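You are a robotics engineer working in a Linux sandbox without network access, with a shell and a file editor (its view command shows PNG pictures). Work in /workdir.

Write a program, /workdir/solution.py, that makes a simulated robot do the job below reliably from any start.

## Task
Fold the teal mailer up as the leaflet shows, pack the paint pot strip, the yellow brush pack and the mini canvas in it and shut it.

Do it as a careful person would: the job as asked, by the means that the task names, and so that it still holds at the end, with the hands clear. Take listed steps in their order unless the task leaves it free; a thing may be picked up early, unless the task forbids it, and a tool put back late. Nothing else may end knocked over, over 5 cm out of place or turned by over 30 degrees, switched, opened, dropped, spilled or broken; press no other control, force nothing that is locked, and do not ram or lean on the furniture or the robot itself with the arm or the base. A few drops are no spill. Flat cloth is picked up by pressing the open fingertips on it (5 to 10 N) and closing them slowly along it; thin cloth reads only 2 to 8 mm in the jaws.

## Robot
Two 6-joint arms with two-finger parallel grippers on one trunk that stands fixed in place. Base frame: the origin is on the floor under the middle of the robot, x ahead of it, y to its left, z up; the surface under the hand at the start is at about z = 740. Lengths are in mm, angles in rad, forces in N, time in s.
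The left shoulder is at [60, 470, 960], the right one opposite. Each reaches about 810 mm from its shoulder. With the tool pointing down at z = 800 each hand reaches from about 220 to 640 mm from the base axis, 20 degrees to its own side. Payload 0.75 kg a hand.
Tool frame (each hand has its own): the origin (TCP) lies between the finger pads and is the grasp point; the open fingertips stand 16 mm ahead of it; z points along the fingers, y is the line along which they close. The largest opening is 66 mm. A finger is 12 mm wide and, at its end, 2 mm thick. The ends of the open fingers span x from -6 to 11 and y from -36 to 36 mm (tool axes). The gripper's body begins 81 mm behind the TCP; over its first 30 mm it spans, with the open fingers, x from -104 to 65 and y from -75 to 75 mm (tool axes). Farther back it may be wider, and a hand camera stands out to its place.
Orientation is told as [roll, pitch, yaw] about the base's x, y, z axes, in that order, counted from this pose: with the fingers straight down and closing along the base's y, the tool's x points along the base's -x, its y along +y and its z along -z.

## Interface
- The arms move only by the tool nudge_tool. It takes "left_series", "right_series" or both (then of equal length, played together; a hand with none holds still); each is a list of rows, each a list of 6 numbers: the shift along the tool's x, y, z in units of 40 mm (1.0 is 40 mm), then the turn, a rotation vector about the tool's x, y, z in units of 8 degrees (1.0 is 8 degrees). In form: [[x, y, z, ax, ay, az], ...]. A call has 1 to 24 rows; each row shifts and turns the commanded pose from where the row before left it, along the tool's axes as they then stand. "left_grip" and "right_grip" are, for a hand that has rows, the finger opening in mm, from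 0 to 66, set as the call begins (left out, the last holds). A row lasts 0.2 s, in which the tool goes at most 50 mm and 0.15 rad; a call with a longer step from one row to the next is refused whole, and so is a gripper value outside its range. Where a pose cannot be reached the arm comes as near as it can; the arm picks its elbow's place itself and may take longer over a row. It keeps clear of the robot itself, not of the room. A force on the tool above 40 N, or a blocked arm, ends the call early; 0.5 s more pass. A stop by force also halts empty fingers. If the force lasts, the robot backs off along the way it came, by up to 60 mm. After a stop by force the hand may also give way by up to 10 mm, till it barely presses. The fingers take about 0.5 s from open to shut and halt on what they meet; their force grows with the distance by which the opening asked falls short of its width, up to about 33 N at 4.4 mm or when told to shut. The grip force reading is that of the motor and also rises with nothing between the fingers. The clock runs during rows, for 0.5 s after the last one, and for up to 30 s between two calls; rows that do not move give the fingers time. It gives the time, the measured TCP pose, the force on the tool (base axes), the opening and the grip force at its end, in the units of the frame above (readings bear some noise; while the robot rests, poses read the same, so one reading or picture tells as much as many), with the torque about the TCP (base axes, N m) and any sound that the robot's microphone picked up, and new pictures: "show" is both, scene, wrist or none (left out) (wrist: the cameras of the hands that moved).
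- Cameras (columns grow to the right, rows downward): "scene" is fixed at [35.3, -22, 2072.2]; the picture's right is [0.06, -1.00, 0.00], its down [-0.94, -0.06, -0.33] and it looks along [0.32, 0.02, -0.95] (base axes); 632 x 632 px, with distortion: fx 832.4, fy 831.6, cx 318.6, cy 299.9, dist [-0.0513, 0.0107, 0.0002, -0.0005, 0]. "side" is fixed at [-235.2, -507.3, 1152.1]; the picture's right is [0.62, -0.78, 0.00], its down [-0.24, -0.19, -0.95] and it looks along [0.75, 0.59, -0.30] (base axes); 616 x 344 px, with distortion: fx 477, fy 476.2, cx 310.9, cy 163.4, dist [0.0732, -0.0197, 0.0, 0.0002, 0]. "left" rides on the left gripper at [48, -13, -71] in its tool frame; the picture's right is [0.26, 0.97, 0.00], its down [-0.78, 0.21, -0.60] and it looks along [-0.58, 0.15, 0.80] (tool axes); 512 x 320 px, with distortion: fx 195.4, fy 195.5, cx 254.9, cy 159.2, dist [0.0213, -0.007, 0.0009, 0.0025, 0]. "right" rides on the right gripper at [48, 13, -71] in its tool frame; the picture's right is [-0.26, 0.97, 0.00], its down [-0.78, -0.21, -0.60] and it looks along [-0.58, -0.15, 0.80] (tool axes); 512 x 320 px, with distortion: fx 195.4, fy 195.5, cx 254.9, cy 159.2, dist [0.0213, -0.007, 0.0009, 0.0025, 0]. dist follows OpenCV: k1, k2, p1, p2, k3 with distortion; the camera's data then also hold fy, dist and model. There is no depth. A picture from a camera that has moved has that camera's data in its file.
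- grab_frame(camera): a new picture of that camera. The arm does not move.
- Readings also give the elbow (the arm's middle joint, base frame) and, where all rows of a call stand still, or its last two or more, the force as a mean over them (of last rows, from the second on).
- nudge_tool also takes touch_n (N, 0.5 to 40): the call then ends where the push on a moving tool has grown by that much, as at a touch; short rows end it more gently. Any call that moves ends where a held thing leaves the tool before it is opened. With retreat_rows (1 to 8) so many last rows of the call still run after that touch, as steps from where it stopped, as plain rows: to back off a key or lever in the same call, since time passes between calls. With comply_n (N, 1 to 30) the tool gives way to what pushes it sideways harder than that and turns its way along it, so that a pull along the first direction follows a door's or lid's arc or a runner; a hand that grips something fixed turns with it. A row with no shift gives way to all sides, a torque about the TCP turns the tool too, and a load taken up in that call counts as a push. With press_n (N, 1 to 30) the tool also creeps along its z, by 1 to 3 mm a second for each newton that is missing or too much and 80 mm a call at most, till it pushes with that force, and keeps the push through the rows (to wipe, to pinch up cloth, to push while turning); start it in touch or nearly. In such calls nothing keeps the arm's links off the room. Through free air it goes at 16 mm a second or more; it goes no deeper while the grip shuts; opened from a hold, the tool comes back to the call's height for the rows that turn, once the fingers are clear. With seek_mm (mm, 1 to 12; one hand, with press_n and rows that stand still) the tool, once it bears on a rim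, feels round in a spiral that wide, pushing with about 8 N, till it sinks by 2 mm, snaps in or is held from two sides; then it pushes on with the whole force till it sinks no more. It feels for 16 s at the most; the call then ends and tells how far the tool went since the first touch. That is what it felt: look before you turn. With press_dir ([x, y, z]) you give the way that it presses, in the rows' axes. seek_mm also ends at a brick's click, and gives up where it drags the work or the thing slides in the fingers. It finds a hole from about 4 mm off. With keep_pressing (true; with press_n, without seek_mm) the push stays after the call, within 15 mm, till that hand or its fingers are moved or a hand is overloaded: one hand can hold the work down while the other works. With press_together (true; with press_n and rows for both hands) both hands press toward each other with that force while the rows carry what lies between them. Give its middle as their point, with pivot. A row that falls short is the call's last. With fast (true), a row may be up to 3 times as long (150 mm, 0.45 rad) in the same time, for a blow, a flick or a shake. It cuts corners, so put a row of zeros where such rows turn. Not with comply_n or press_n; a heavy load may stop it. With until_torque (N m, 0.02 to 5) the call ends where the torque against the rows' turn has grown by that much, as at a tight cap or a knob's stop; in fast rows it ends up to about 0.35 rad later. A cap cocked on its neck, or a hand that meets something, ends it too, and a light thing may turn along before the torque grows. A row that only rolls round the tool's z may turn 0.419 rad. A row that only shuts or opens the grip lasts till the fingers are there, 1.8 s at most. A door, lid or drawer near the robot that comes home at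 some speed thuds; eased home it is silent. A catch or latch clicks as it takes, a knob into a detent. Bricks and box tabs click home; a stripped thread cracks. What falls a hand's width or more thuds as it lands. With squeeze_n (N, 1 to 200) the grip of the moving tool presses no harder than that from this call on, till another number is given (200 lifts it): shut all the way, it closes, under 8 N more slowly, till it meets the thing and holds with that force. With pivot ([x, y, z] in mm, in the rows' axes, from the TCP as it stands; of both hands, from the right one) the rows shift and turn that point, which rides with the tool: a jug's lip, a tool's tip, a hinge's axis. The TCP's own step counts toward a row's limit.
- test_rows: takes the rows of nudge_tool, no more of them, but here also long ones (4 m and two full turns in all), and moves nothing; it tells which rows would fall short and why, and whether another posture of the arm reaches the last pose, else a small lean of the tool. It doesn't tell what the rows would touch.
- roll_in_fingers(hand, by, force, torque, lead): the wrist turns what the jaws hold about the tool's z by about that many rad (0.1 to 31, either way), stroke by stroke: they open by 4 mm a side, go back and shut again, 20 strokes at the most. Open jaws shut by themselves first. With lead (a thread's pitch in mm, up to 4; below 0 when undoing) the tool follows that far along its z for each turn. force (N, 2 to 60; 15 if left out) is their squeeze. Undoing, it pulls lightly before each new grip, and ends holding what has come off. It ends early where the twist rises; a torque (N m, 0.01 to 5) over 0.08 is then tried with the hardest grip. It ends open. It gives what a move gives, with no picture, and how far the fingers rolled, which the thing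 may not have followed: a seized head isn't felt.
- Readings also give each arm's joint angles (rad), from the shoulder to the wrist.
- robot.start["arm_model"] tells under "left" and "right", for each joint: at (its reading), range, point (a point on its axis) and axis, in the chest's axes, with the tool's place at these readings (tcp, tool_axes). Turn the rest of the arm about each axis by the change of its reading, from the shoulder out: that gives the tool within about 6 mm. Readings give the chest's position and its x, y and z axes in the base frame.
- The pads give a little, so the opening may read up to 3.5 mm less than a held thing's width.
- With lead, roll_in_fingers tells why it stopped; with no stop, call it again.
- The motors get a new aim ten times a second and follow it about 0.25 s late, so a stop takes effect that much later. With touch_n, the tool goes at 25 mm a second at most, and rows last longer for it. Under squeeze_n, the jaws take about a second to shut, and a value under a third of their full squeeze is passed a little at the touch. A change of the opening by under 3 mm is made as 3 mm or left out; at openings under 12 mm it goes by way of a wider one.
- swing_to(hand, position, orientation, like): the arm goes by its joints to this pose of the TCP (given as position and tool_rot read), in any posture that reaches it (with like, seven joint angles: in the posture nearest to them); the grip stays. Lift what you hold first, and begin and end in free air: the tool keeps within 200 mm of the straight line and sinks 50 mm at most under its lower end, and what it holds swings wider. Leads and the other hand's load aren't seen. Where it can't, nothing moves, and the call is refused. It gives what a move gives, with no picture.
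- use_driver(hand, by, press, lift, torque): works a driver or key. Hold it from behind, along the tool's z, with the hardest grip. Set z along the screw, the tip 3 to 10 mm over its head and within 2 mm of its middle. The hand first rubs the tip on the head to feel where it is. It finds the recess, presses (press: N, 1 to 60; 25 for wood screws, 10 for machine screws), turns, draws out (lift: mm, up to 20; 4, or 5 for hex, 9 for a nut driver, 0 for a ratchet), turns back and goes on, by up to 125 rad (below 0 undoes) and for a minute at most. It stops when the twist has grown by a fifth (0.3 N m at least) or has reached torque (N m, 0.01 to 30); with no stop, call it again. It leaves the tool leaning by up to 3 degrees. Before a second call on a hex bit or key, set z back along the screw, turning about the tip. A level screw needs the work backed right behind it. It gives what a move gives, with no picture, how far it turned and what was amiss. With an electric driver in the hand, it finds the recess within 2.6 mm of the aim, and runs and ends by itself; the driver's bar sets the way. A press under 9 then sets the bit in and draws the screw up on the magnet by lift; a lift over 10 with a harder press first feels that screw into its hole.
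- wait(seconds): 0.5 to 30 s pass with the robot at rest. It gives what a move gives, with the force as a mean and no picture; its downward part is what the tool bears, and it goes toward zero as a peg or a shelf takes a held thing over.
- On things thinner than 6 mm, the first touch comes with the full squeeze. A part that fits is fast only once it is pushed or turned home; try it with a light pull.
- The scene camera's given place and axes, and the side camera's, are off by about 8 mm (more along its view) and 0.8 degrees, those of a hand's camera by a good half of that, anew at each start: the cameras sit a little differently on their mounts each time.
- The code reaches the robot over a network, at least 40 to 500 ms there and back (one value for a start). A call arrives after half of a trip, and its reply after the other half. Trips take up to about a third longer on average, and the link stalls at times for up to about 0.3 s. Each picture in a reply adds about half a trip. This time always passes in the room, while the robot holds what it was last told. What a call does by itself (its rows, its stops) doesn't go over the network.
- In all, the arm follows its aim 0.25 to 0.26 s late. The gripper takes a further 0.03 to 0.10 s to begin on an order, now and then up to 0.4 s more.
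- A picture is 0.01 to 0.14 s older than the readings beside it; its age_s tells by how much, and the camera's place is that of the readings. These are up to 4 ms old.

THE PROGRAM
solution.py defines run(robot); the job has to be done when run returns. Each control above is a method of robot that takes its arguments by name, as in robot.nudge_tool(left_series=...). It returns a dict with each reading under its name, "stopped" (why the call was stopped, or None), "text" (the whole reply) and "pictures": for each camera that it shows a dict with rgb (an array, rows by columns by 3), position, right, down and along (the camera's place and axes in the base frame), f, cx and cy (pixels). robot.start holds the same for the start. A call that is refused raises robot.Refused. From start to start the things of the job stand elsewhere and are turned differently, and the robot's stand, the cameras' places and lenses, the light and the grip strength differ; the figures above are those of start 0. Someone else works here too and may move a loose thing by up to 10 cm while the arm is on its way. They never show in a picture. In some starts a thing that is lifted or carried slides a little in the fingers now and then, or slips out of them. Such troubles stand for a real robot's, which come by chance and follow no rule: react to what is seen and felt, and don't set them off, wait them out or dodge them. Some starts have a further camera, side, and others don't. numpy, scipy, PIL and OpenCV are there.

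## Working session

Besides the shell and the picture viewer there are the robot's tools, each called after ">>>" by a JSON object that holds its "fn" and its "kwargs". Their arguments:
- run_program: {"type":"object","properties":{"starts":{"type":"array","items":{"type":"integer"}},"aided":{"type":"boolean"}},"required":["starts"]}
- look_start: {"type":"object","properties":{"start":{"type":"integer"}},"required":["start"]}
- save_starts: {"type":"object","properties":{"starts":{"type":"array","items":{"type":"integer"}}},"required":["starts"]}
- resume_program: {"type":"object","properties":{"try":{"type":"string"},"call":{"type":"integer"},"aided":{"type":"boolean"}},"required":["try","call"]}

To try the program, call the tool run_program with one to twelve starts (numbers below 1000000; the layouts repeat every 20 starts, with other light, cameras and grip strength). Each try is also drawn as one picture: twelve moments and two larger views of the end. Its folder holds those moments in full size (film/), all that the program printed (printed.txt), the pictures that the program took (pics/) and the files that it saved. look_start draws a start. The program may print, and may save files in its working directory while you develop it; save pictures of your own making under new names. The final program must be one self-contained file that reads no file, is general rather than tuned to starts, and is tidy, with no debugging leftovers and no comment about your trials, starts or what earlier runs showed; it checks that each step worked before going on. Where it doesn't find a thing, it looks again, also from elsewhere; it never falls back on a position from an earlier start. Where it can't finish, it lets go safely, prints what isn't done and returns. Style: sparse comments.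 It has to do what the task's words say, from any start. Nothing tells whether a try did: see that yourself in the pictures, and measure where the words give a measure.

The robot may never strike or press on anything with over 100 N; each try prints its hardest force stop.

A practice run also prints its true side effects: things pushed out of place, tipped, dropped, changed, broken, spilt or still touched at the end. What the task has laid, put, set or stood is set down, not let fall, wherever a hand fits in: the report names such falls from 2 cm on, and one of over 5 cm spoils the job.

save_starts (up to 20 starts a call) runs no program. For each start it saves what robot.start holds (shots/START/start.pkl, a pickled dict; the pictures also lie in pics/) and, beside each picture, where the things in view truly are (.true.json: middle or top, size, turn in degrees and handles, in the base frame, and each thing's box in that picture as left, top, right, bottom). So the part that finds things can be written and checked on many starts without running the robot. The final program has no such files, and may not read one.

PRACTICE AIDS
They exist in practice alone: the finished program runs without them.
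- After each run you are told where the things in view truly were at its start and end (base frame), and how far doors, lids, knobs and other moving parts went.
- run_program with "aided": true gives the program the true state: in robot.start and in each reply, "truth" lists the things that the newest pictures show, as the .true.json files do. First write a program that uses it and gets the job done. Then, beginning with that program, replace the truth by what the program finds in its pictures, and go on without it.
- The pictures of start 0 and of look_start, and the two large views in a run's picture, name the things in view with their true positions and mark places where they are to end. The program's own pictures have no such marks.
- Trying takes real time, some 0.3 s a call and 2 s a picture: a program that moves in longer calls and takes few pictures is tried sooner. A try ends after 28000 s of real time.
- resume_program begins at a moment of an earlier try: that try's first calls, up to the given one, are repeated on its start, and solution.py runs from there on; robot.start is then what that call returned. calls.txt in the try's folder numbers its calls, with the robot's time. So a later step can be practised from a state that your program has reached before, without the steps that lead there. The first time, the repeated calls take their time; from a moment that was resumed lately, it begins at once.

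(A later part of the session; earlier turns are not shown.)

>>> {"fn": "run_program", "kwargs": {"starts": [9,10,11,12,13,14], "aided": true}}

```text
start 9: the program ran to its end; ended at 256 s after 141 calls; force stops 0; side effects: none; picture: runs/077_start9/film.png
truly, at the start (base frame, mm): teal mailer middle [301.0, -62.0, 741.0], turned -56.0 degrees; paint pot strip middle [527.0, 271.0, 749.0], turned -125.0 degrees; teal mailer inside top [304.0, -60.0, 743.0], turned -56.0 degrees; yellow brush pack middle [523.0, -327.0, 748.0], turned -6.0 degrees; mini canvas middle [280.0, -337.0, 748.0], turned -174.0 degrees; teal mailer back wall middle [376.0, -11.0, 741.0], turned to -0.0 degrees (shut 90.0, open 0.0); teal mailer left back ear middle [304.0, 94.0, 741.0], turned to 0.0 degrees (shut 90.0, open 0.0); teal mailer lid middle [451.0, 38.0, 741.0], turned to -0.0 degrees (shut 90.0, open 0.0); teal mailer left lid wing middle [388.0, 134.0, 741.0], turned to 0.0 degrees (shut 90.0, open 0.0); teal mailer left outer wall middle [227.0, 48.0, 741.0], turned to 0.0 degrees (shut 90.0, open 0.0); teal mailer left wall top middle [208.0, 76.0, 741.0], turned to 0.0 degrees (shut 90.0, open 0.0); teal mailer right back ear middle [446.0, -118.0, 741.0], turned to 0.0 degrees (shut 90.0, open 0.0); teal mailer right lid wing middle [515.0, -55.0, 741.0], turned to 0.0 degrees (shut 90.0, open 0.0); teal mailer tuck flap middle [522.0, 86.0, 741.0], turned to -0.0 degrees (shut 90.0, open 0.0); teal mailer front wall middle [225.0, -113.0, 741.0], turned to 0.0 degrees (shut 90.0, open 0.0); teal mailer left inner wall middle [190.0, 103.0, 741.0], turned to 0.0 degrees (shut 90.0, open 0.0)
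truly, at the end (base frame, mm): teal mailer middle [301.0, -62.0, 741.0], turned -56.0 degrees; paint pot strip middle [453.0, 453.0, 749.0], turned 1.0 degrees; teal mailer inside top [304.0, -60.0, 743.0], turned -56.0 degrees; yellow brush pack middle [503.0, -448.0, 748.0], turned 180.0 degrees; mini canvas middle [325.0, -449.0, 748.0], turned -179.0 degrees; teal mailer left inner wall middle [190.0, 103.0, 741.0], turned to 0.0 degrees (shut 90.0, open 0.0); teal mailer right front ear middle [297.0, -218.0, 741.0], turned to -0.0 degrees (shut 90.0, open 0.0); teal mailer left back ear middle [304.0, 94.0, 741.0], turned to 0.0 degrees (shut 90.0, open 0.0); teal mailer left wall top middle [208.0, 76.0, 741.0], turned to 0.0 degrees (shut 90.0, open 0.0); teal mailer left lid wing middle [388.0, 134.0, 741.0], turned to 0.0 degrees (shut 90.0, open 0.0); teal mailer left outer wall middle [227.0, 48.0, 741.0], turned to 0.0 degrees (shut 90.0, open 0.0); teal mailer right inner wall middle [411.0, -227.0, 741.0], turned to 0.0 degrees (shut 90.0, open 0.0); teal mailer right wall top middle [393.0, -200.0, 741.0], turned to 0.0 degrees (shut 90.0, open 0.0); teal mailer right outer wall middle [375.0, -173.0, 741.0], turned to 0.0 degrees (shut 90.0, open 0.0); teal mailer front wall middle [225.0, -113.0, 741.0], turned to 0.0 degrees (shut 90.0, open 0.0); teal mailer left front ear middle [155.0, -6.0, 741.0], turned to -0.0 degrees (shut 90.0, open 0.0)
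truly, parts that move: teal mailer back wall turns from 90 (shut) to 0 (open) degrees: -0 at the start, -0 to -0 on the way, -0 at the end; teal mailer left back ear turns from 90 (shut) to 0 (open) degrees: 0 at the start, 0 to 0 on the way, 0 at the end; teal mailer lid turns from 90 (shut) to 0 (open) degrees: -0 at the start, -0 to -0 on the way, -0 at the end; teal mailer left lid wing turns from 90 (shut) to 0 (open) degrees: 0 at the start, 0 to 0 on the way, 0 at the end; teal mailer left outer wall turns from 90 (shut) to 0 (open) degrees: 0 at the start, 0 to 0 on the way, 0 at the end; teal mailer left wall top turns from 90 (shut) to 0 (open) degrees: 0 at the start, 0 to 0 on the way, 0 at the end; teal mailer right back ear turns from 90 (shut) to 0 (open) degrees: 0 at the start, 0 to 0 on the way, 0 at the end; teal mailer right lid wing turns from 90 (shut) to 0 (open) degrees: 0 at the start, 0 to 0 on the way, 0 at the end
Trouble with placing the blank: the blank is out of reach
Trouble with placing the blank: the blank is out of reach
Trouble with placing the blank: the blank is out of reach
Trouble with placing the blank: the blank is out of reach
Trouble with placing the blank: the blank is out of reach
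141 HALT placing the blank did not work

start 10: the program ran to its end; ended at 1149 s after 592 calls; force stops 0; side effects: none; picture: runs/077_start10/film.png
truly, at the start (base frame, mm): teal mailer middle [286.0, 10.0, 741.0], turned -92.0 degrees; paint pot strip middle [467.0, 305.0, 749.0], turned 61.0 degrees; teal mailer inside top [290.0, 10.0, 743.0], turned -92.0 degrees; yellow brush pack middle [518.0, -186.0, 748.0], turned -9.0 degrees; mini canvas middle [357.0, -305.0, 748.0], turned -34.0 degrees; teal mailer left outer wall middle [291.0, 143.0, 741.0], turned to 0.0 degrees (shut 90.0, open 0.0); teal mailer left wall top middle [292.0, 176.0, 741.0], turned to 0.0 degrees (shut 90.0, open 0.0); teal mailer left back ear middle [380.0, 134.0, 741.0], turned to 0.0 degrees (shut 90.0, open 0.0); teal mailer left inner wall middle [293.0, 208.0, 741.0], turned to 0.0 degrees (shut 90.0, open 0.0); teal mailer left front ear middle [201.0, 141.0, 741.0], turned to -0.0 degrees (shut 90.0, open 0.0); teal mailer back wall middle [377.0, 7.0, 741.0], turned to -0.0 degrees (shut 90.0, open 0.0); teal mailer left lid wing middle [472.0, 117.0, 741.0], turned to 0.0 degrees (shut 90.0, open 0.0); teal mailer right outer wall middle [281.0, -123.0, 741.0], turned to 0.0 degrees (shut 90.0, open 0.0); teal mailer right wall top middle [280.0, -156.0, 741.0], turned to 0.0 degrees (shut 90.0, open 0.0); teal mailer right back ear middle [371.0, -120.0, 741.0], turned to 0.0 degrees (shut 90.0, open 0.0); teal mailer right inner wall middle [279.0, -188.0, 741.0], turned to 0.0 degrees (shut 90.0, open 0.0)
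truly, at the end (base frame, mm): teal mailer middle [438.0, 10.0, 741.0], turned -95.0 degrees; paint pot strip middle [465.0, 8.0, 752.0], turned 86.0 degrees; teal mailer inside top [442.0, 10.0, 743.0], turned -95.0 degrees; yellow brush pack middle [427.0, 11.0, 751.0], turned -95.0 degrees; mini canvas middle [443.0, 10.0, 769.0], turned -94.0 degrees; teal mailer left wall top middle [446.0, 110.0, 801.0], turned to 80.0 degrees (shut 90.0, open 0.0); teal mailer right wall top middle [430.0, -89.0, 801.0], turned to 80.2 degrees (shut 90.0, open 0.0); teal mailer left front ear middle [412.0, 113.0, 770.0], turned to 89.5 degrees (shut 90.0, open 0.0); teal mailer right front ear middle [396.0, -87.0, 770.0], turned to 89.5 degrees (shut 90.0, open 0.0); teal mailer left outer wall middle [446.0, 114.0, 771.0], turned to 89.6 degrees (shut 90.0, open 0.0); teal mailer right outer wall middle [430.0, -93.0, 771.0], turned to 89.6 degrees (shut 90.0, open 0.0); teal mailer left inner wall middle [446.0, 106.0, 773.0], turned to 99.2 degrees (shut 90.0, open 0.0); teal mailer right inner wall middle [430.0, -86.0, 773.0], turned to 99.1 degrees (shut 90.0, open 0.0); teal mailer left lid wing middle [446.0, 102.0, 776.0], turned to 91.1 degrees (shut 90.0, open 0.0); teal mailer right lid wing middle [431.0, -80.0, 776.0], turned to 92.2 degrees (shut 90.0, open 0.0); teal mailer right back ear middle [464.0, -92.0, 769.0], turned to 89.6 degrees (shut 90.0, open 0.0)
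truly, parts that move: teal mailer left outer wall turns from 90 (shut) to 0 (open) degrees: 0 at the start, 0 to 90.4 on the way, 89.6 at the end; teal mailer left wall top turns from 90 (shut) to 0 (open) degrees: 0 at the start, -0.2 to 99.5 on the way, 80 at the end; teal mailer left back ear turns from 90 (shut) to 0 (open) degrees: 0 at the start, -76.5 to 151.3 on the way, 89.6 at the end; teal mailer left inner wall turns from 90 (shut) to 0 (open) degrees: 0 at the start, 0 to 113.3 on the way, 99.2 at the end; teal mailer left front ear turns from 90 (shut) to 0 (open) degrees: -0 at the start, -73.6 to 149.6 on the way, 89.5 at the end; teal mailer back wall turns from 90 (shut) to 0 (open) degrees: -0 at the start, -0.1 to 162 on the way, 90.9 at the end; teal mailer left lid wing turns from 90 (shut) to 0 (open) degrees: 0 at the start, -27.9 to 157.5 on the way, 91.1 at the end; teal mailer right outer wall turns from 90 (shut) to 0 (open) degrees: 0 at the start, 0 to 90.4 on the way, 89.6 at the end
592 FINISHED

start 11: the program ran to its end; ended at 1287 s after 649 calls; force stops 0; side effects: none; picture: runs/077_start11/film.png
truly, at the start (base frame, mm): teal mailer middle [356.0, -95.0, 741.0], turned -117.0 degrees; paint pot strip middle [575.0, 341.0, 749.0], turned 90.0 degrees; teal mailer inside top [360.0, -97.0, 743.0], turned -117.0 degrees; yellow brush pack middle [560.0, -404.0, 748.0], turned 131.0 degrees; mini canvas middle [398.0, -308.0, 748.0], turned -141.0 degrees; teal mailer left front ear middle [334.0, 59.0, 741.0], turned to -0.0 degrees (shut 90.0, open 0.0); teal mailer left outer wall middle [416.0, 23.0, 741.0], turned to 0.0 degrees (shut 90.0, open 0.0); teal mailer left wall top middle [431.0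, 53.0, 741.0], turned to 0.0 degrees (shut 90.0, open 0.0); teal mailer left inner wall middle [446.0, 82.0, 741.0], turned to 0.0 degrees (shut 90.0, open 0.0); teal mailer right back ear middle [378.0, -249.0, 741.0], turned to 0.0 degrees (shut 90.0, open 0.0); teal mailer right outer wall middle [296.0, -214.0, 741.0], turned to 0.0 degrees (shut 90.0, open 0.0); teal mailer front wall middle [275.0, -54.0, 741.0], turned to 0.0 degrees (shut 90.0, open 0.0); teal mailer right wall top middle [281.0, -243.0, 741.0], turned to 0.0 degrees (shut 90.0, open 0.0); teal mailer right inner wall middle [266.0, -272.0, 741.0], turned to 0.0 degrees (shut 90.0, open 0.0); teal mailer left back ear middle [494.0, -22.0, 741.0], turned to 0.0 degrees (shut 90.0, open 0.0); teal mailer right lid wing middle [466.0, -279.0, 741.0], turned to 0.0 degrees (shut 90.0, open 0.0)
truly, at the end (base frame, mm): teal mailer middle [403.0, 19.0, 741.0], turned -93.0 degrees; paint pot strip middle [432.0, 21.0, 752.0], turned 87.0 degrees; teal mailer inside top [407.0, 19.0, 743.0], turned -93.0 degrees; yellow brush pack middle [389.0, 24.0, 751.0], turned 88.0 degrees; mini canvas middle [405.0, 24.0, 769.0], turned -92.0 degrees; teal mailer left wall top middle [408.0, 119.0, 801.0], turned to 80.8 degrees (shut 90.0, open 0.0); teal mailer right wall top middle [398.0, -81.0, 801.0], turned to 81.0 degrees (shut 90.0, open 0.0); teal mailer left front ear middle [374.0, 121.0, 770.0], turned to 89.5 degrees (shut 90.0, open 0.0); teal mailer left outer wall middle [409.0, 122.0, 771.0], turned to 89.6 degrees (shut 90.0, open 0.0); teal mailer right front ear middle [364.0, -79.0, 770.0], turned to 89.5 degrees (shut 90.0, open 0.0); teal mailer right outer wall middle [398.0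, -84.0, 771.0], turned to 89.6 degrees (shut 90.0, open 0.0); teal mailer left inner wall middle [408.0, 115.0, 773.0], turned to 98.4 degrees (shut 90.0, open 0.0); teal mailer right inner wall middle [399.0, -77.0, 773.0], turned to 98.2 degrees (shut 90.0, open 0.0); teal mailer left lid wing middle [408.0, 110.0, 776.0], turned to 92.4 degrees (shut 90.0, open 0.0); teal mailer right lid wing middle [399.0, -73.0, 776.0], turned to 89.3 degrees (shut 90.0, open 0.0); teal mailer right back ear middle [432.0, -83.0, 769.0], turned to 89.6 degrees (shut 90.0, open 0.0)
truly, parts that move: teal mailer left front ear turns from 90 (shut) to 0 (open) degrees: -0 at the start, -74.1 to 151.2 on the way, 89.5 at the end; teal mailer left outer wall turns from 90 (shut) to 0 (open) degrees: 0 at the start, 0 to 90.4 on the way, 89.6 at the end; teal mailer left wall top turns from 90 (shut) to 0 (open) degrees: 0 at the start, -0.1 to 99.1 on the way, 80.8 at the end; teal mailer left inner wall turns from 90 (shut) to 0 (open) degrees: 0 at the start, 0 to 111.2 on the way, 98.4 at the end; teal mailer right back ear turns from 90 (shut) to 0 (open) degrees: 0 at the start, -76.8 to 147.6 on the way, 89.6 at the end; teal mailer right outer wall turns from 90 (shut) to 0 (open) degrees: 0 at the start, -0.1 to 90.4 on the way, 89.6 at the end; teal mailer front wall turns from 90 (shut) to 0 (open) degrees: 0 at the start, 0 to 161.6 on the way, 89.1 at the end; teal mailer right wall top turns from 90 (shut) to 0 (open) degrees: 0 at the start, -0.2 to 99.6 on the way, 81 at the end
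649 FINISHED

start 12: the program ran to its end; ended at 1178 s after 600 calls; force stops 0; side effects: none; picture: runs/077_start12/film.png
truly, at the start (base frame, mm): teal mailer middle [283.0, -102.0, 741.0], turned -100.0 degrees; paint pot strip middle [393.0, 249.0, 749.0], turned 18.0 degrees; teal mailer inside top [287.0, -103.0, 743.0], turned -100.0 degrees; yellow brush pack middle [641.0, -304.0, 748.0], turned 74.0 degrees; mini canvas middle [417.0, -490.0, 748.0], turned -69.0 degrees; teal mailer left back ear middle [393.0, 8.0, 741.0], turned to 0.0 degrees (shut 90.0, open 0.0); teal mailer left outer wall middle [306.0, 29.0, 741.0], turned to 0.0 degrees (shut 90.0, open 0.0); teal mailer left wall top middle [312.0, 61.0, 741.0], turned to 0.0 degrees (shut 90.0, open 0.0); teal mailer left inner wall middle [317.0, 93.0, 741.0], turned to 0.0 degrees (shut 90.0, open 0.0); teal mailer back wall middle [373.0, -118.0, 741.0], turned to -0.0 degrees (shut 90.0, open 0.0); teal mailer left lid wing middle [482.0, -22.0, 741.0], turned to 0.0 degrees (shut 90.0, open 0.0); teal mailer right back ear middle [349.0, -243.0, 741.0], turned to 0.0 degrees (shut 90.0, open 0.0); teal mailer left front ear middle [217.0, 39.0, 741.0], turned to -0.0 degrees (shut 90.0, open 0.0); teal mailer right inner wall middle [249.0, -298.0, 741.0], turned to 0.0 degrees (shut 90.0, open 0.0); teal mailer right wall top middle [254.0, -266.0, 741.0], turned to 0.0 degrees (shut 90.0, open 0.0); teal mailer right outer wall middle [260.0, -233.0, 741.0], turned to 0.0 degrees (shut 90.0, open 0.0)
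truly, at the end (base frame, mm): teal mailer middle [442.0, 17.0, 741.0], turned -96.0 degrees; paint pot strip middle [469.0, 16.0, 752.0], turned 84.0 degrees; teal mailer inside top [446.0, 17.0, 743.0], turned -96.0 degrees; yellow brush pack middle [430.0, 23.0, 751.0], turned 84.0 degrees; mini canvas middle [443.0, 13.0, 769.0], turned -96.0 degrees; teal mailer right wall top middle [431.0, -83.0, 801.0], turned to 81.2 degrees (shut 90.0, open 0.0); teal mailer left wall top middle [452.0, 117.0, 801.0], turned to 81.0 degrees (shut 90.0, open 0.0); teal mailer left front ear middle [417.0, 120.0, 770.0], turned to 89.5 degrees (shut 90.0, open 0.0); teal mailer right front ear middle [397.0, -79.0, 770.0], turned to 89.5 degrees (shut 90.0, open 0.0); teal mailer right outer wall middle [431.0, -86.0, 771.0], turned to 89.6 degrees (shut 90.0, open 0.0); teal mailer left outer wall middle [452.0, 120.0, 771.0], turned to 89.6 degrees (shut 90.0, open 0.0); teal mailer right inner wall middle [432.0, -79.0, 773.0], turned to 98.1 degrees (shut 90.0, open 0.0); teal mailer left inner wall middle [451.0, 113.0, 773.0], turned to 98.2 degrees (shut 90.0, open 0.0); teal mailer right lid wing middle [432.0, -73.0, 776.0], turned to 93.0 degrees (shut 90.0, open 0.0); teal mailer left lid wing middle [451.0, 107.0, 776.0], turned to 94.9 degrees (shut 90.0, open 0.0); teal mailer right back ear middle [465.0, -86.0, 769.0], turned to 89.6 degrees (shut 90.0, open 0.0)
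truly, parts that move: teal mailer left back ear turns from 90 (shut) to 0 (open) degrees: 0 at the start, -75.5 to 151.9 on the way, 89.6 at the end; teal mailer left outer wall turns from 90 (shut) to 0 (open) degrees: 0 at the start, 0 to 90.4 on the way, 89.6 at the end; teal mailer left wall top turns from 90 (shut) to 0 (open) degrees: 0 at the start, -0.2 to 99.3 on the way, 81 at the end; teal mailer left inner wall turns from 90 (shut) to 0 (open) degrees: 0 at the start, 0 to 106.7 on the way, 98.2 at the end; teal mailer back wall turns from 90 (shut) to 0 (open) degrees: -0 at the start, -0.1 to 161.5 on the way, 91.2 at the end; teal mailer left lid wing turns from 90 (shut) to 0 (open) degrees: 0 at the start, -27.2 to 164.1 on the way, 94.9 at the end; teal mailer right back ear turns from 90 (shut) to 0 (open) degrees: 0 at the start, -75.5 to 149.4 on the way, 89.6 at the end; teal mailer left front ear turns from 90 (shut) to 0 (open) degrees: -0 at the start, -76.6 to 154.5 on the way, 89.5 at the end
600 FINISHED

start 13: the program ran to its end; ended at 1230 s after 636 calls; force stops 0; side effects: none; picture: runs/077_start13/film.png
truly, at the start (base frame, mm): teal mailer middle [307.0, -22.0, 741.0], turned -82.0 degrees; paint pot strip middle [467.0, 380.0, 749.0], turned 76.0 degrees; teal mailer inside top [311.0, -22.0, 743.0], turned -82.0 degrees; yellow brush pack middle [541.0, -344.0, 748.0], turned 149.0 degrees; mini canvas middle [347.0, -329.0, 748.0], turned -162.0 degrees; teal mailer left outer wall middle [288.0, 110.0, 741.0], turned to 0.0 degrees (shut 90.0, open 0.0); teal mailer left wall top middle [284.0, 142.0, 741.0], turned to 0.0 degrees (shut 90.0, open 0.0); teal mailer left back ear middle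 [378.0, 117.0, 741.0], turned to 0.0 degrees (shut 90.0, open 0.0); teal mailer left inner wall middle [279.0, 174.0, 741.0], turned to 0.0 degrees (shut 90.0, open 0.0); teal mailer left front ear middle [200.0, 91.0, 741.0], turned to -0.0 degrees (shut 90.0, open 0.0); teal mailer back wall middle [397.0, -9.0, 741.0], turned to -0.0 degrees (shut 90.0, open 0.0); teal mailer left lid wing middle [471.0, 116.0, 741.0], turned to 0.0 degrees (shut 90.0, open 0.0); teal mailer front wall middle [217.0, -35.0, 741.0], turned to 0.0 degrees (shut 90.0, open 0.0); teal mailer lid middle [486.0, 3.0, 741.0], turned to -0.0 degrees (shut 90.0, open 0.0); teal mailer right inner wall middle [335.0, -218.0, 741.0], turned to 0.0 degrees (shut 90.0, open 0.0); teal mailer right wall top middle [331.0, -186.0, 741.0], turned to 0.0 degrees (shut 90.0, open 0.0)
truly, at the end (base frame, mm): teal mailer middle [420.0, 11.0, 741.0], turned -91.0 degrees; paint pot strip middle [448.0, 12.0, 752.0], turned 91.0 degrees; teal mailer inside top [424.0, 11.0, 743.0], turned -91.0 degrees; yellow brush pack middle [406.0, 12.0, 751.0], turned 90.0 degrees; mini canvas middle [423.0, 14.0, 769.0], turned -89.0 degrees; teal mailer left wall top middle [422.0, 111.0, 801.0], turned to 80.4 degrees (shut 90.0, open 0.0); teal mailer right wall top middle [419.0, -89.0, 801.0], turned to 81.4 degrees (shut 90.0, open 0.0); teal mailer left front ear middle [387.0, 112.0, 770.0], turned to 89.5 degrees (shut 90.0, open 0.0); teal mailer left outer wall middle [422.0, 114.0, 771.0], turned to 89.6 degrees (shut 90.0, open 0.0); teal mailer right front ear middle [384.0, -89.0, 770.0], turned to 89.5 degrees (shut 90.0, open 0.0); teal mailer left inner wall middle [422.0, 107.0, 773.0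], turned to 98.8 degrees (shut 90.0, open 0.0); teal mailer right outer wall middle [419.0, -93.0, 771.0], turned to 89.6 degrees (shut 90.0, open 0.0); teal mailer left lid wing middle [422.0, 103.0, 776.0], turned to 91.1 degrees (shut 90.0, open 0.0); teal mailer right inner wall middle [419.0, -85.0, 772.0], turned to 97.8 degrees (shut 90.0, open 0.0); teal mailer right lid wing middle [419.0, -79.0, 776.0], turned to 94.6 degrees (shut 90.0, open 0.0); teal mailer left back ear middle [455.0, 111.0, 769.0], turned to 89.6 degrees (shut 90.0, open 0.0)
truly, parts that move: teal mailer left outer wall turns from 90 (shut) to 0 (open) degrees: 0 at the start, 0 to 90.4 on the way, 89.6 at the end; teal mailer left wall top turns from 90 (shut) to 0 (open) degrees: 0 at the start, -0.2 to 99.6 on the way, 80.4 at the end; teal mailer left back ear turns from 90 (shut) to 0 (open) degrees: 0 at the start, -78.6 to 148.9 on the way, 89.6 at the end; teal mailer left inner wall turns from 90 (shut) to 0 (open) degrees: 0 at the start, 0 to 117.1 on the way, 98.8 at the end; teal mailer left front ear turns from 90 (shut) to 0 (open) degrees: -0 at the start, -74.4 to 152.4 on the way, 89.5 at the end; teal mailer back wall turns from 90 (shut) to 0 (open) degrees: -0 at the start, -0.1 to 162.3 on the way, 91.1 at the end; teal mailer left lid wing turns from 90 (shut) to 0 (open) degrees: 0 at the start, -27.6 to 157.7 on the way, 91.1 at the end; teal mailer front wall turns from 90 (shut) to 0 (open) degrees: 0 at the start, 0 to 161.7 on the way, 89.3 at the end
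Trouble with packing the paint pot strip: the paint pot strip is not where it was
636 FINISHED

start 14: the program ran to its end; ended at 1381 s after 656 calls; force stops 0; side effects: none; picture: runs/077_start14/film.png
truly, at the start (base frame, mm): teal mailer middle [339.0, 36.0, 741.0], turned -63.0 degrees; paint pot strip middle [659.0, 412.0, 749.0], turned -35.0 degrees; teal mailer inside top [342.0, 37.0, 743.0], turned -63.0 degrees; yellow brush pack middle [571.0, -391.0, 748.0], turned 98.0 degrees; mini canvas middle [368.0, -245.0, 748.0], turned -81.0 degrees; teal mailer right inner wall middle [429.0, -141.0, 741.0], turned to 0.0 degrees (shut 90.0, open 0.0); teal mailer right front ear middle [317.0, -118.0, 741.0], turned to -0.0 degrees (shut 90.0, open 0.0); teal mailer right wall top middle [414.0, -112.0, 741.0], turned to 0.0 degrees (shut 90.0, open 0.0); teal mailer right outer wall middle [399.0, -83.0, 741.0], turned to 0.0 degrees (shut 90.0, open 0.0); teal mailer left outer wall middle [278.0, 154.0, 741.0], turned to 0.0 degrees (shut 90.0, open 0.0); teal mailer left back ear middle [361.0, 190.0, 741.0], turned to 0.0 degrees (shut 90.0, open 0.0); teal mailer left wall top middle [264.0, 183.0, 741.0], turned to 0.0 degrees (shut 90.0, open 0.0); teal mailer back wall middle [420.0, 77.0, 741.0], turned to -0.0 degrees (shut 90.0, open 0.0); teal mailer left inner wall middle [249.0, 212.0, 741.0], turned to 0.0 degrees (shut 90.0, open 0.0); teal mailer left front ear middle [201.0, 108.0, 741.0], turned to -0.0 degrees (shut 90.0, open 0.0); teal mailer right back ear middle [476.0, -37.0, 741.0], turned to 0.0 degrees (shut 90.0, open 0.0)
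truly, at the end (base frame, mm): teal mailer middle [409.0, 24.0, 741.0], turned -91.0 degrees; paint pot strip middle [436.0, 21.0, 752.0], turned 89.0 degrees; teal mailer inside top [413.0, 24.0, 743.0], turned -91.0 degrees; yellow brush pack middle [396.0, 27.0, 751.0], turned 88.0 degrees; mini canvas middle [411.0, 24.0, 769.0], turned -91.0 degrees; teal mailer left wall top middle [410.0, 124.0, 801.0], turned to 80.8 degrees (shut 90.0, open 0.0); teal mailer right wall top middle [408.0, -77.0, 801.0], turned to 80.9 degrees (shut 90.0, open 0.0); teal mailer left front ear middle [376.0, 124.0, 770.0], turned to 89.5 degrees (shut 90.0, open 0.0); teal mailer right front ear middle [373.0, -76.0, 770.0], turned to 89.5 degrees (shut 90.0, open 0.0); teal mailer left outer wall middle [411.0, 127.0, 771.0], turned to 89.6 degrees (shut 90.0, open 0.0); teal mailer right outer wall middle [407.0, -80.0, 771.0], turned to 89.6 degrees (shut 90.0, open 0.0); teal mailer left inner wall middle [410.0, 120.0, 773.0], turned to 98.5 degrees (shut 90.0, open 0.0); teal mailer left lid wing middle [410.0, 115.0, 776.0], turned to 92.0 degrees (shut 90.0, open 0.0); teal mailer right inner wall middle [408.0, -73.0, 773.0], turned to 98.3 degrees (shut 90.0, open 0.0); teal mailer right lid wing middle [407.0, -68.0, 776.0], turned to 91.8 degrees (shut 90.0, open 0.0); teal mailer right back ear middle [441.0, -77.0, 769.0], turned to 89.6 degrees (shut 90.0, open 0.0)
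truly, parts that move: teal mailer right inner wall turns from 90 (shut) to 0 (open) degrees: 0 at the start, 0 to 108.5 on the way, 98.3 at the end; teal mailer right front ear turns from 90 (shut) to 0 (open) degrees: -0 at the start, -70.2 to 153.8 on the way, 89.5 at the end; teal mailer right wall top turns from 90 (shut) to 0 (open) degrees: 0 at the start, -0.2 to 99.6 on the way, 80.9 at the end; teal mailer right outer wall turns from 90 (shut) to 0 (open) degrees: 0 at the start, 0 to 90.4 on the way, 89.6 at the end; teal mailer left outer wall turns from 90 (shut) to 0 (open) degrees: 0 at the start, 0 to 90.4 on the way, 89.6 at the end; teal mailer left back ear turns from 90 (shut) to 0 (open) degrees: 0 at the start, -78.4 to 149.9 on the way, 89.6 at the end; teal mailer left wall top turns from 90 (shut) to 0 (open) degrees: 0 at the start, -0.1 to 99.3 on the way, 80.8 at the end; teal mailer back wall turns from 90 (shut) to 0 (open) degrees: -0 at the start, -0.1 to 162.2 on the way, 91.3 at the end
Trouble with making room at the mini canvas: the mini canvas is not where it was
Trouble with packing the paint pot strip: the paint pot strip is not where it was
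656 FINISHED
```

```bash
cd /workdir; ls; wc -l src/*.py; cat src/a_core.py
```

```text
dev
old
pics
runs
shots
solution.py
src
start0
tmp
  336 src/a_core.py
  233 src/b_0vision.py
  102 src/b_1mailer.py
   90 src/b_2items.py
  152 src/c_job.py
  127 src/d_hands.py
  149 src/dbg.py
  262 src/e_fold.py
  200 src/f_pack.py
  118 src/g_lid.py
   73 src/h_job.py
 1842 total
import itertools
import re
from contextlib import suppress
from functools import partial

import cv2
import numpy as np
from scipy.optimize import least_squares
from scipy.spatial.transform import Rotation

TABLE = 740.0
UP = np.array([0.0, 0.0, 1.0])
LEVEL = np.array([1.0, 1.0, 0.0])
DOWN = np.diag([-1.0, 1.0, -1.0])
TIP = np.array([2.5, 0.0, 16.0])
HAND_CORNERS = np.array([(x, y, -81) for x in (-30, 30) for y in (-75, 75)] + [(65, 0, -76), (-104, 0, -100)])
STAND_EDGE, STAND_TOP = 190.0, 857.0
UPPER, CRANK, FORE, HAND = 300.0, 59.55, 300.0, 199.7
Q_MIN = np.array([-3.0, -1.78, 0.3, -3.0, -1.8, -3.0])
Q_MAX = np.array([3.0, 1.2, 3.05, 3.0, 2.15, 3.0])
STIFFNESS = np.array([120.0, 265.0, 230.0, 100.0, 120.0, 40.0]) * 1000
SAG, SAG_AT_REST = np.array([0, -0.16, -0.15, -0.67, -0.43, 0]), np.array([0, -0.12, -0.28, 0, 0.08, 0])
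FRICTION, FRICTION_PER_LOAD = np.array([0.25, 0.23, 0.4, 0.07, 0.04, 0.25]), np.array([0, 0.08, 0, 0.27, 0.3, 0])
UPRIGHT = np.array([0.7, 0.4, 1.6, 0, 0.9, 0])
CAL_SIGMA = np.r_[np.radians([2, 1.5, 1.5, 3, 3, 3]), [9.0] * 3, [7.0] * 3, np.radians([0.7] * 3)]


class Failed(Exception):
    pass


def vec(*a):
    return np.array(a, float)


def norm(v):
    return float(np.linalg.norm(v))


def unit(v):
    return np.asarray(v, float) / (norm(v) + 1e-12)


def cos_sin(deg):
    return np.cos(np.radians(deg)), np.sin(np.radians(deg))


def expm(w):
    return cv2.Rodrigues(np.asarray(w, float))[0]


def logm(R):
    return Rotation.from_matrix(R).as_rotvec()


def turn(axis, rad):
    c, s = np.cos(rad), np.sin(rad)
    if axis == 0:
        return np.array([[1, 0, 0], [0, c, -s], [0, s, c]])
    if axis == 1:
        return np.array([[c, 0, s], [0, 1, 0], [-s, 0, c]])
    return np.array([[c, -s, 0], [s, c, 0], [0, 0, 1]])


def rx(deg):
    return turn(0, np.radians(deg))


def ry(deg):
    return turn(1, np.radians(deg))


def rz(deg):
    return turn(2, np.radians(deg))


def chain(side, q):
    """TCP, tool axes, and a point and direction of each joint axis."""
    shoulder = vec(60, 470 * side, 960)
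    A = turn(2, -side * q[0])
    B = A @ turn(1, q[1])
    C = B @ turn(1, q[2])
    D = C @ turn(2, -side * q[3])
    E = D @ turn(1, q[4])
    R = E @ turn(2, -side * q[5])
    elbow = shoulder + B @ vec(CRANK, 0, UPPER)
    wrist = elbow + C[:, 2] * FORE
    points = np.array([shoulder, shoulder, elbow, wrist, wrist, wrist])
    axes = np.array([-side * A[:, 2], A[:, 1], B[:, 1], -side * C[:, 2], D[:, 1], -side * E[:, 2]])
    return wrist + R[:, 2] * HAND, R, points, axes


def gravity_load(R, points, axes):
    """Torque of the links' weight about each joint, N m."""
    hand = 64 * R[:, 2]
    fore = hand + 1.03 * (points[3] - points[2])
    upper = fore + 1.66 * (points[2] - points[1])
    return np.sum(np.cross([upper, upper, fore, hand, hand, hand], [0, 0, -0.00981]) * axes, 1)


def inverse(side, p, R, near):
    """Joint angles for a TCP pose, or None beyond reach."""
    w = p - R[:, 2] * HAND - vec(60, 470 * side, 960)
    upper, crank = np.hypot(UPPER, CRANK), np.arctan2(CRANK, UPPER)
    c = (w @ w - upper ** 2 - FORE ** 2) / (2 * upper * FORE)
    if abs(c) > 1:
        return None
    bend = np.arccos(c)
    q0 = -side * np.arctan2(w[1], w[0])
    q1 = np.arctan2(np.hypot(w[0], w[1]), w[2]) - np.arctan2(FORE * np.sin(bend), upper + FORE * c) - crank
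    N = (turn(2, -side * q0) @ turn(1, q1 + bend + crank)).T @ R
    f = 1 if near[4] > 0 else -1
    q = vec(q0, q1, bend + crank, -side * np.arctan2(f * N[1, 2], f * N[0, 2]),
            f * np.arccos(np.clip(N[2, 2], -1, 1)), -side * np.arctan2(f * N[2, 1], -f * N[2, 0]))
    q[[3, 5]] = near[[3, 5]] + (q[[3, 5]] - near[[3, 5]] + np.pi) % (2 * np.pi) - np.pi
    return q


class Pose:
    """Place of the fingertips' middle, tool axes, and the force that the tips are to exert."""

    def __init__(self, p, R, force=(0, 0, 0)):
        self.p, self.R, self.force = vec(*p), R, vec(*force)

    def shifted(self, d):
        return Pose(self.p + d, self.R, self.force)

    def backed(self, distance):
        return self.shifted(-distance * self.R[:, 2])

    def pushing(self, force=(0, 0, 0)):
        return Pose(self.p, self.R, force)

    def toward(self, other, t):
        return Pose(self.p + (other.p - self.p) * t, self.R @ expm(logm(self.R.T @ other.R) * t),
                    self.force + (other.force - self.force) * t)


class Arm:
    """One arm, with its calibration (joint zeros, shoulder shift, camera mount) and its friction."""

    def __init__(self, name, start):
        self.name, self.side = name, 1 if name == 'left' else -1
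        self.cal = np.zeros(15)
        self.lag = np.zeros((2, 6))
        self.read(start)
        p, R = chain(self.side, self.q)[:2]
        picture = start['pictures'][name]
        self.mount = R.T @ (picture['position'] - p), R.T @ camera_axes(picture)
        self.restart(self.q)

    def read(self, reply):
        self.joints = np.array(reply[self.name + '_joint angles'])
        R = Rotation.from_euler('xyz', reply[self.name + '_tool_rot']).as_matrix() @ DOWN
        coarse = np.delete(self.joints, 2)
        q = inverse(self.side, vec(*reply[self.name + '_position']), R, coarse)
        self.q = q if q is not None and np.abs(q - coarse).max() < 0.01 else coarse
        self.width = reply[self.name + '_width']
        self.felt = vec(*reply.get(self.name + '_mean force', reply[self.name + '_contact_force']))

    def restart(self, command):
        self.command, self.aim, self.way, self.lost = command, self.q, np.zeros(6), True
        self.goal = self.pose()

    def pose(self, q=None, cal=None):
        cal = self.cal if cal is None else cal
        p, R = chain(self.side, (self.q if q is None else q) + cal[:6])[:2]
        return Pose(p + cal[6:9] + R @ TIP, R)

    def solve(self, pose, near=None):
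        near = self.q if near is None else near
        q = inverse(self.side, pose.p - pose.R @ TIP - self.cal[6:9], pose.R, near + self.cal[:6])
        if q is None or np.any(q - self.cal[:6] < Q_MIN) or np.any(q - self.cal[:6] > Q_MAX):
            return None
        return q - self.cal[:6]

    def reaches(self, pose):
        """Whether a pose lies well within the joints' ranges, with the hand clear of the robot's stand."""
        q = self.solve(pose, UPRIGHT)
        if q is None or q[2] < 0.68 or abs(q[5]) > 2.85:
            return False
        p, R = chain(self.side, q)[:2]
        return all(x > STAND_EDGE or z > STAND_TOP for x, _, z in p + HAND_CORNERS @ R.T)

    def route(self, *poses):
        """Straight legs for the tips, on which the hand turns as the joints would have it."""
        path, last = [], self.goal
        for pose in poses:
            a, b = self.solve(last, UPRIGHT), self.solve(pose, UPRIGHT)
            if a is None or b is None:
                raise Failed('a pose is out of the %s arm\'s reach' % self.name)
            n = int(np.abs(b - a)[3:].max() / 0.3) + 1
            path += [Pose(last.p + (pose.p - last.p) * k / n, self.pose(a + (b - a) * k / n).R)
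                     for k in range(1, n)] + [pose]
            last = pose
        return path

    def balls(self):
        """Middles and radii of balls that cover the arm."""
        tool, joints = self.pose(), chain(self.side, self.q + self.cal[:6])[2] + self.cal[6:9]
        hand = [((-80, 0, -140), 45), ((52, 0, -95), 20), ((0, 0, -130), 45), ((0, 0, -175), 45)]
        for s in (1, -1):
            hand += [((0, s * 55, -102), 32)]
            hand += [((0, s * (self.width / 2 + d * 0.15), -d), 5 + d * 0.3) for d in (2, 10, 20, 35, 52, 75)]
        return [(tool.p + tool.R @ p, r) for p, r in hand] + \
            [(p, 55) for k in (1, 2) for p in np.linspace(joints[k], joints[k + 1], 8)]

    def camera_pose(self, q, cal=None):
        cal = self.cal if cal is None else cal
        tool = self.pose(q, cal)
        return tool.p + tool.R @ (self.mount[0] + cal[9:12] - TIP), tool.R @ expm(cal[12:]) @ self.mount[1]

    def joints_of(self, picture):
        R = camera_axes(picture) @ self.mount[1].T
        q = inverse(self.side, picture['position'] - R @ self.mount[0], R, self.q)
        return self.q if q is None else q

    def row_to(self, pose, near):
        """The row that leads to a pose, with the joints' friction and give allowed for."""
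        q = self.solve(pose, near)
        if q is None:
            raise Failed('a pose is out of the %s arm\'s reach' % self.name)
        p, R, points, axes = chain(self.side, q)
        aim = q + np.cross(axes, p + R @ TIP - points) @ pose.force / STIFFNESS
        moved = np.abs(aim - self.aim) > 4e-4
        self.way = np.where(moved, np.sign(aim - self.aim), self.way)
        self.aim = np.where(moved, aim, self.aim)
        load = gravity_load(R, points, axes)
        lag = SAG * load + SAG_AT_REST + self.way * (FRICTION + FRICTION_PER_LOAD * np.abs(load))
        command = aim + np.radians(lag) + np.where(self.way > 0, self.lag[1], self.lag[0]) * np.abs(self.way)
        p0, R0 = chain(self.side, self.command)[:2]
        p1, R1 = chain(self.side, command)[:2]
        self.command = command
        return q, np.r_[R0.T @ (p1 - p0) / 40, logm(R0.T @ R1) / np.radians(8)].tolist()

    def learn(self):
        """After a free move: what is left of the error is friction."""
        error = np.clip(self.aim - self.q, -0.006, 0.006)
        for k, way in enumerate((-1, 1)):
            self.lag[k] = np.clip(self.lag[k] + error * np.where(self.way == way, 0.35, 0.15), -0.025, 0.025)
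        self.aim = np.where(error * self.way < -2e-3, self.q, self.aim)


def camera_axes(picture):
    u, _, vt = np.linalg.svd(np.array([picture['right'], picture['down'], picture['along']]).T)
    return u @ vt


class Rig:
    """Moves both arms along paths that are given in true space."""

    def __init__(self, robot):
        self.robot = robot
        self.left, self.right = Arm('left', robot.start), Arm('right', robot.start)
        self.arms = self.left, self.right
        self.heard = ''

    def call(self, name, **args):
        reply = getattr(self.robot, name)(**args)
        if 'left_position' in reply:
            for arm in self.arms:
                arm.read(reply)
        self.heard += ' '.join(line for line in reply['text'].splitlines() if line.startswith('heard'))
        return reply

    def swing(self, arm, pose):
        """Sets the command outright, so that it is known exactly."""
        arm.goal = pose
        arm.row_to(pose, arm.q)
        p, R = chain(arm.side, arm.command)[:2]
        try:
            self.call('swing_to', hand=arm.name, position=p.tolist(), like=np.insert(arm.command, 2, 0).tolist(),
                      orientation=Rotation.from_matrix(R @ DOWN).as_euler('xyz').tolist())
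            arm.lost = False
        except self.robot.Refused:
            arm.restart(arm.q)

    def move(self, paths, step=25.0, grip=None, free=False, hold=1, loosely=3, **args):
        """Plays the paths (lists of poses) together. Returns the last reply."""
        paths = {arm: [arm.goal] + (path if isinstance(path, list) else [path]) for arm, path in paths.items()}
        poses = {arm: [] for arm in paths}
        for k in range(1, max(map(len, paths.values()))):
            legs = {arm: (path[min(k - 1, len(path) - 1)], path[min(k, len(path) - 1)]) for arm, path in paths.items()}
            n = int(np.ceil(max(max(1, norm(b.p - a.p) / step, norm(b.force - a.force) / 5,
                                    norm(logm(a.R.T @ b.R)) / min(0.1, step * 0.012)) for a, b in legs.values())))
            for arm, (a, b) in legs.items():
                poses[arm] += [a.toward(b, (i + 1) / n) for i in range(n)]
        for arm in paths:
            q = arm.q
            for pose in poses[arm]:
                q = arm.solve(pose, q)
                if q is None:
                    raise Failed('a pose is out of the %s arm\'s reach' % arm.name)
            poses[arm] += poses[arm][-1:] * hold
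        for arm, opening in (grip or {}).items():
            args[arm.name + '_grip'] = float(opening)
        show = args.pop('show', None)
        first, total = 0, len(poses[arm])
        while first < total:
            rows = {}
            for arm in poses:
                q, rows[arm.name + '_series'] = arm.q, []
                for arm.goal in poses[arm][first:first + 24]:
                    q, row = arm.row_to(arm.goal, q)
                    rows[arm.name + '_series'].append(row)
            if show and first + 24 >= total:
                rows['show'] = show
            reply = self.call('nudge_tool', **rows, **args)
            for arm in self.arms:
                if reply['stopped'] or arm.name + ' hand out of reach' in reply['text']:
                    poses.setdefault(arm, [arm.goal] * total)
                    arm.restart(arm.q)
                    if arm in paths:
                        self.swing(arm, arm.pose())
            if not reply['stopped']:
                first += 24
                continue
            row = re.search(r'row (\d+).*held thing left', reply['stopped'])
            if not (row and loosely):
                raise Failed(reply['stopped'])
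            first = min(first + max(int(row.group(1)) - 1, 0), total - 1)
            loosely -= 1
        for arm in paths:
            if free is True or free is arm:
                self.swing(arm, arm.goal) if arm.lost else arm.learn()
        return reply

    def reach(self, paths, tolerance=1.6, **args):
        """A move through free air that is corrected until the tips are in place."""
        reply = self.move(paths, free=True, **args)
        for _ in range(3):
            off = {arm: arm.goal for arm in paths if norm(arm.goal.p - arm.pose().p) > tolerance}
            if not off:
                break
            reply = self.move(off, free=True)
        return reply
```

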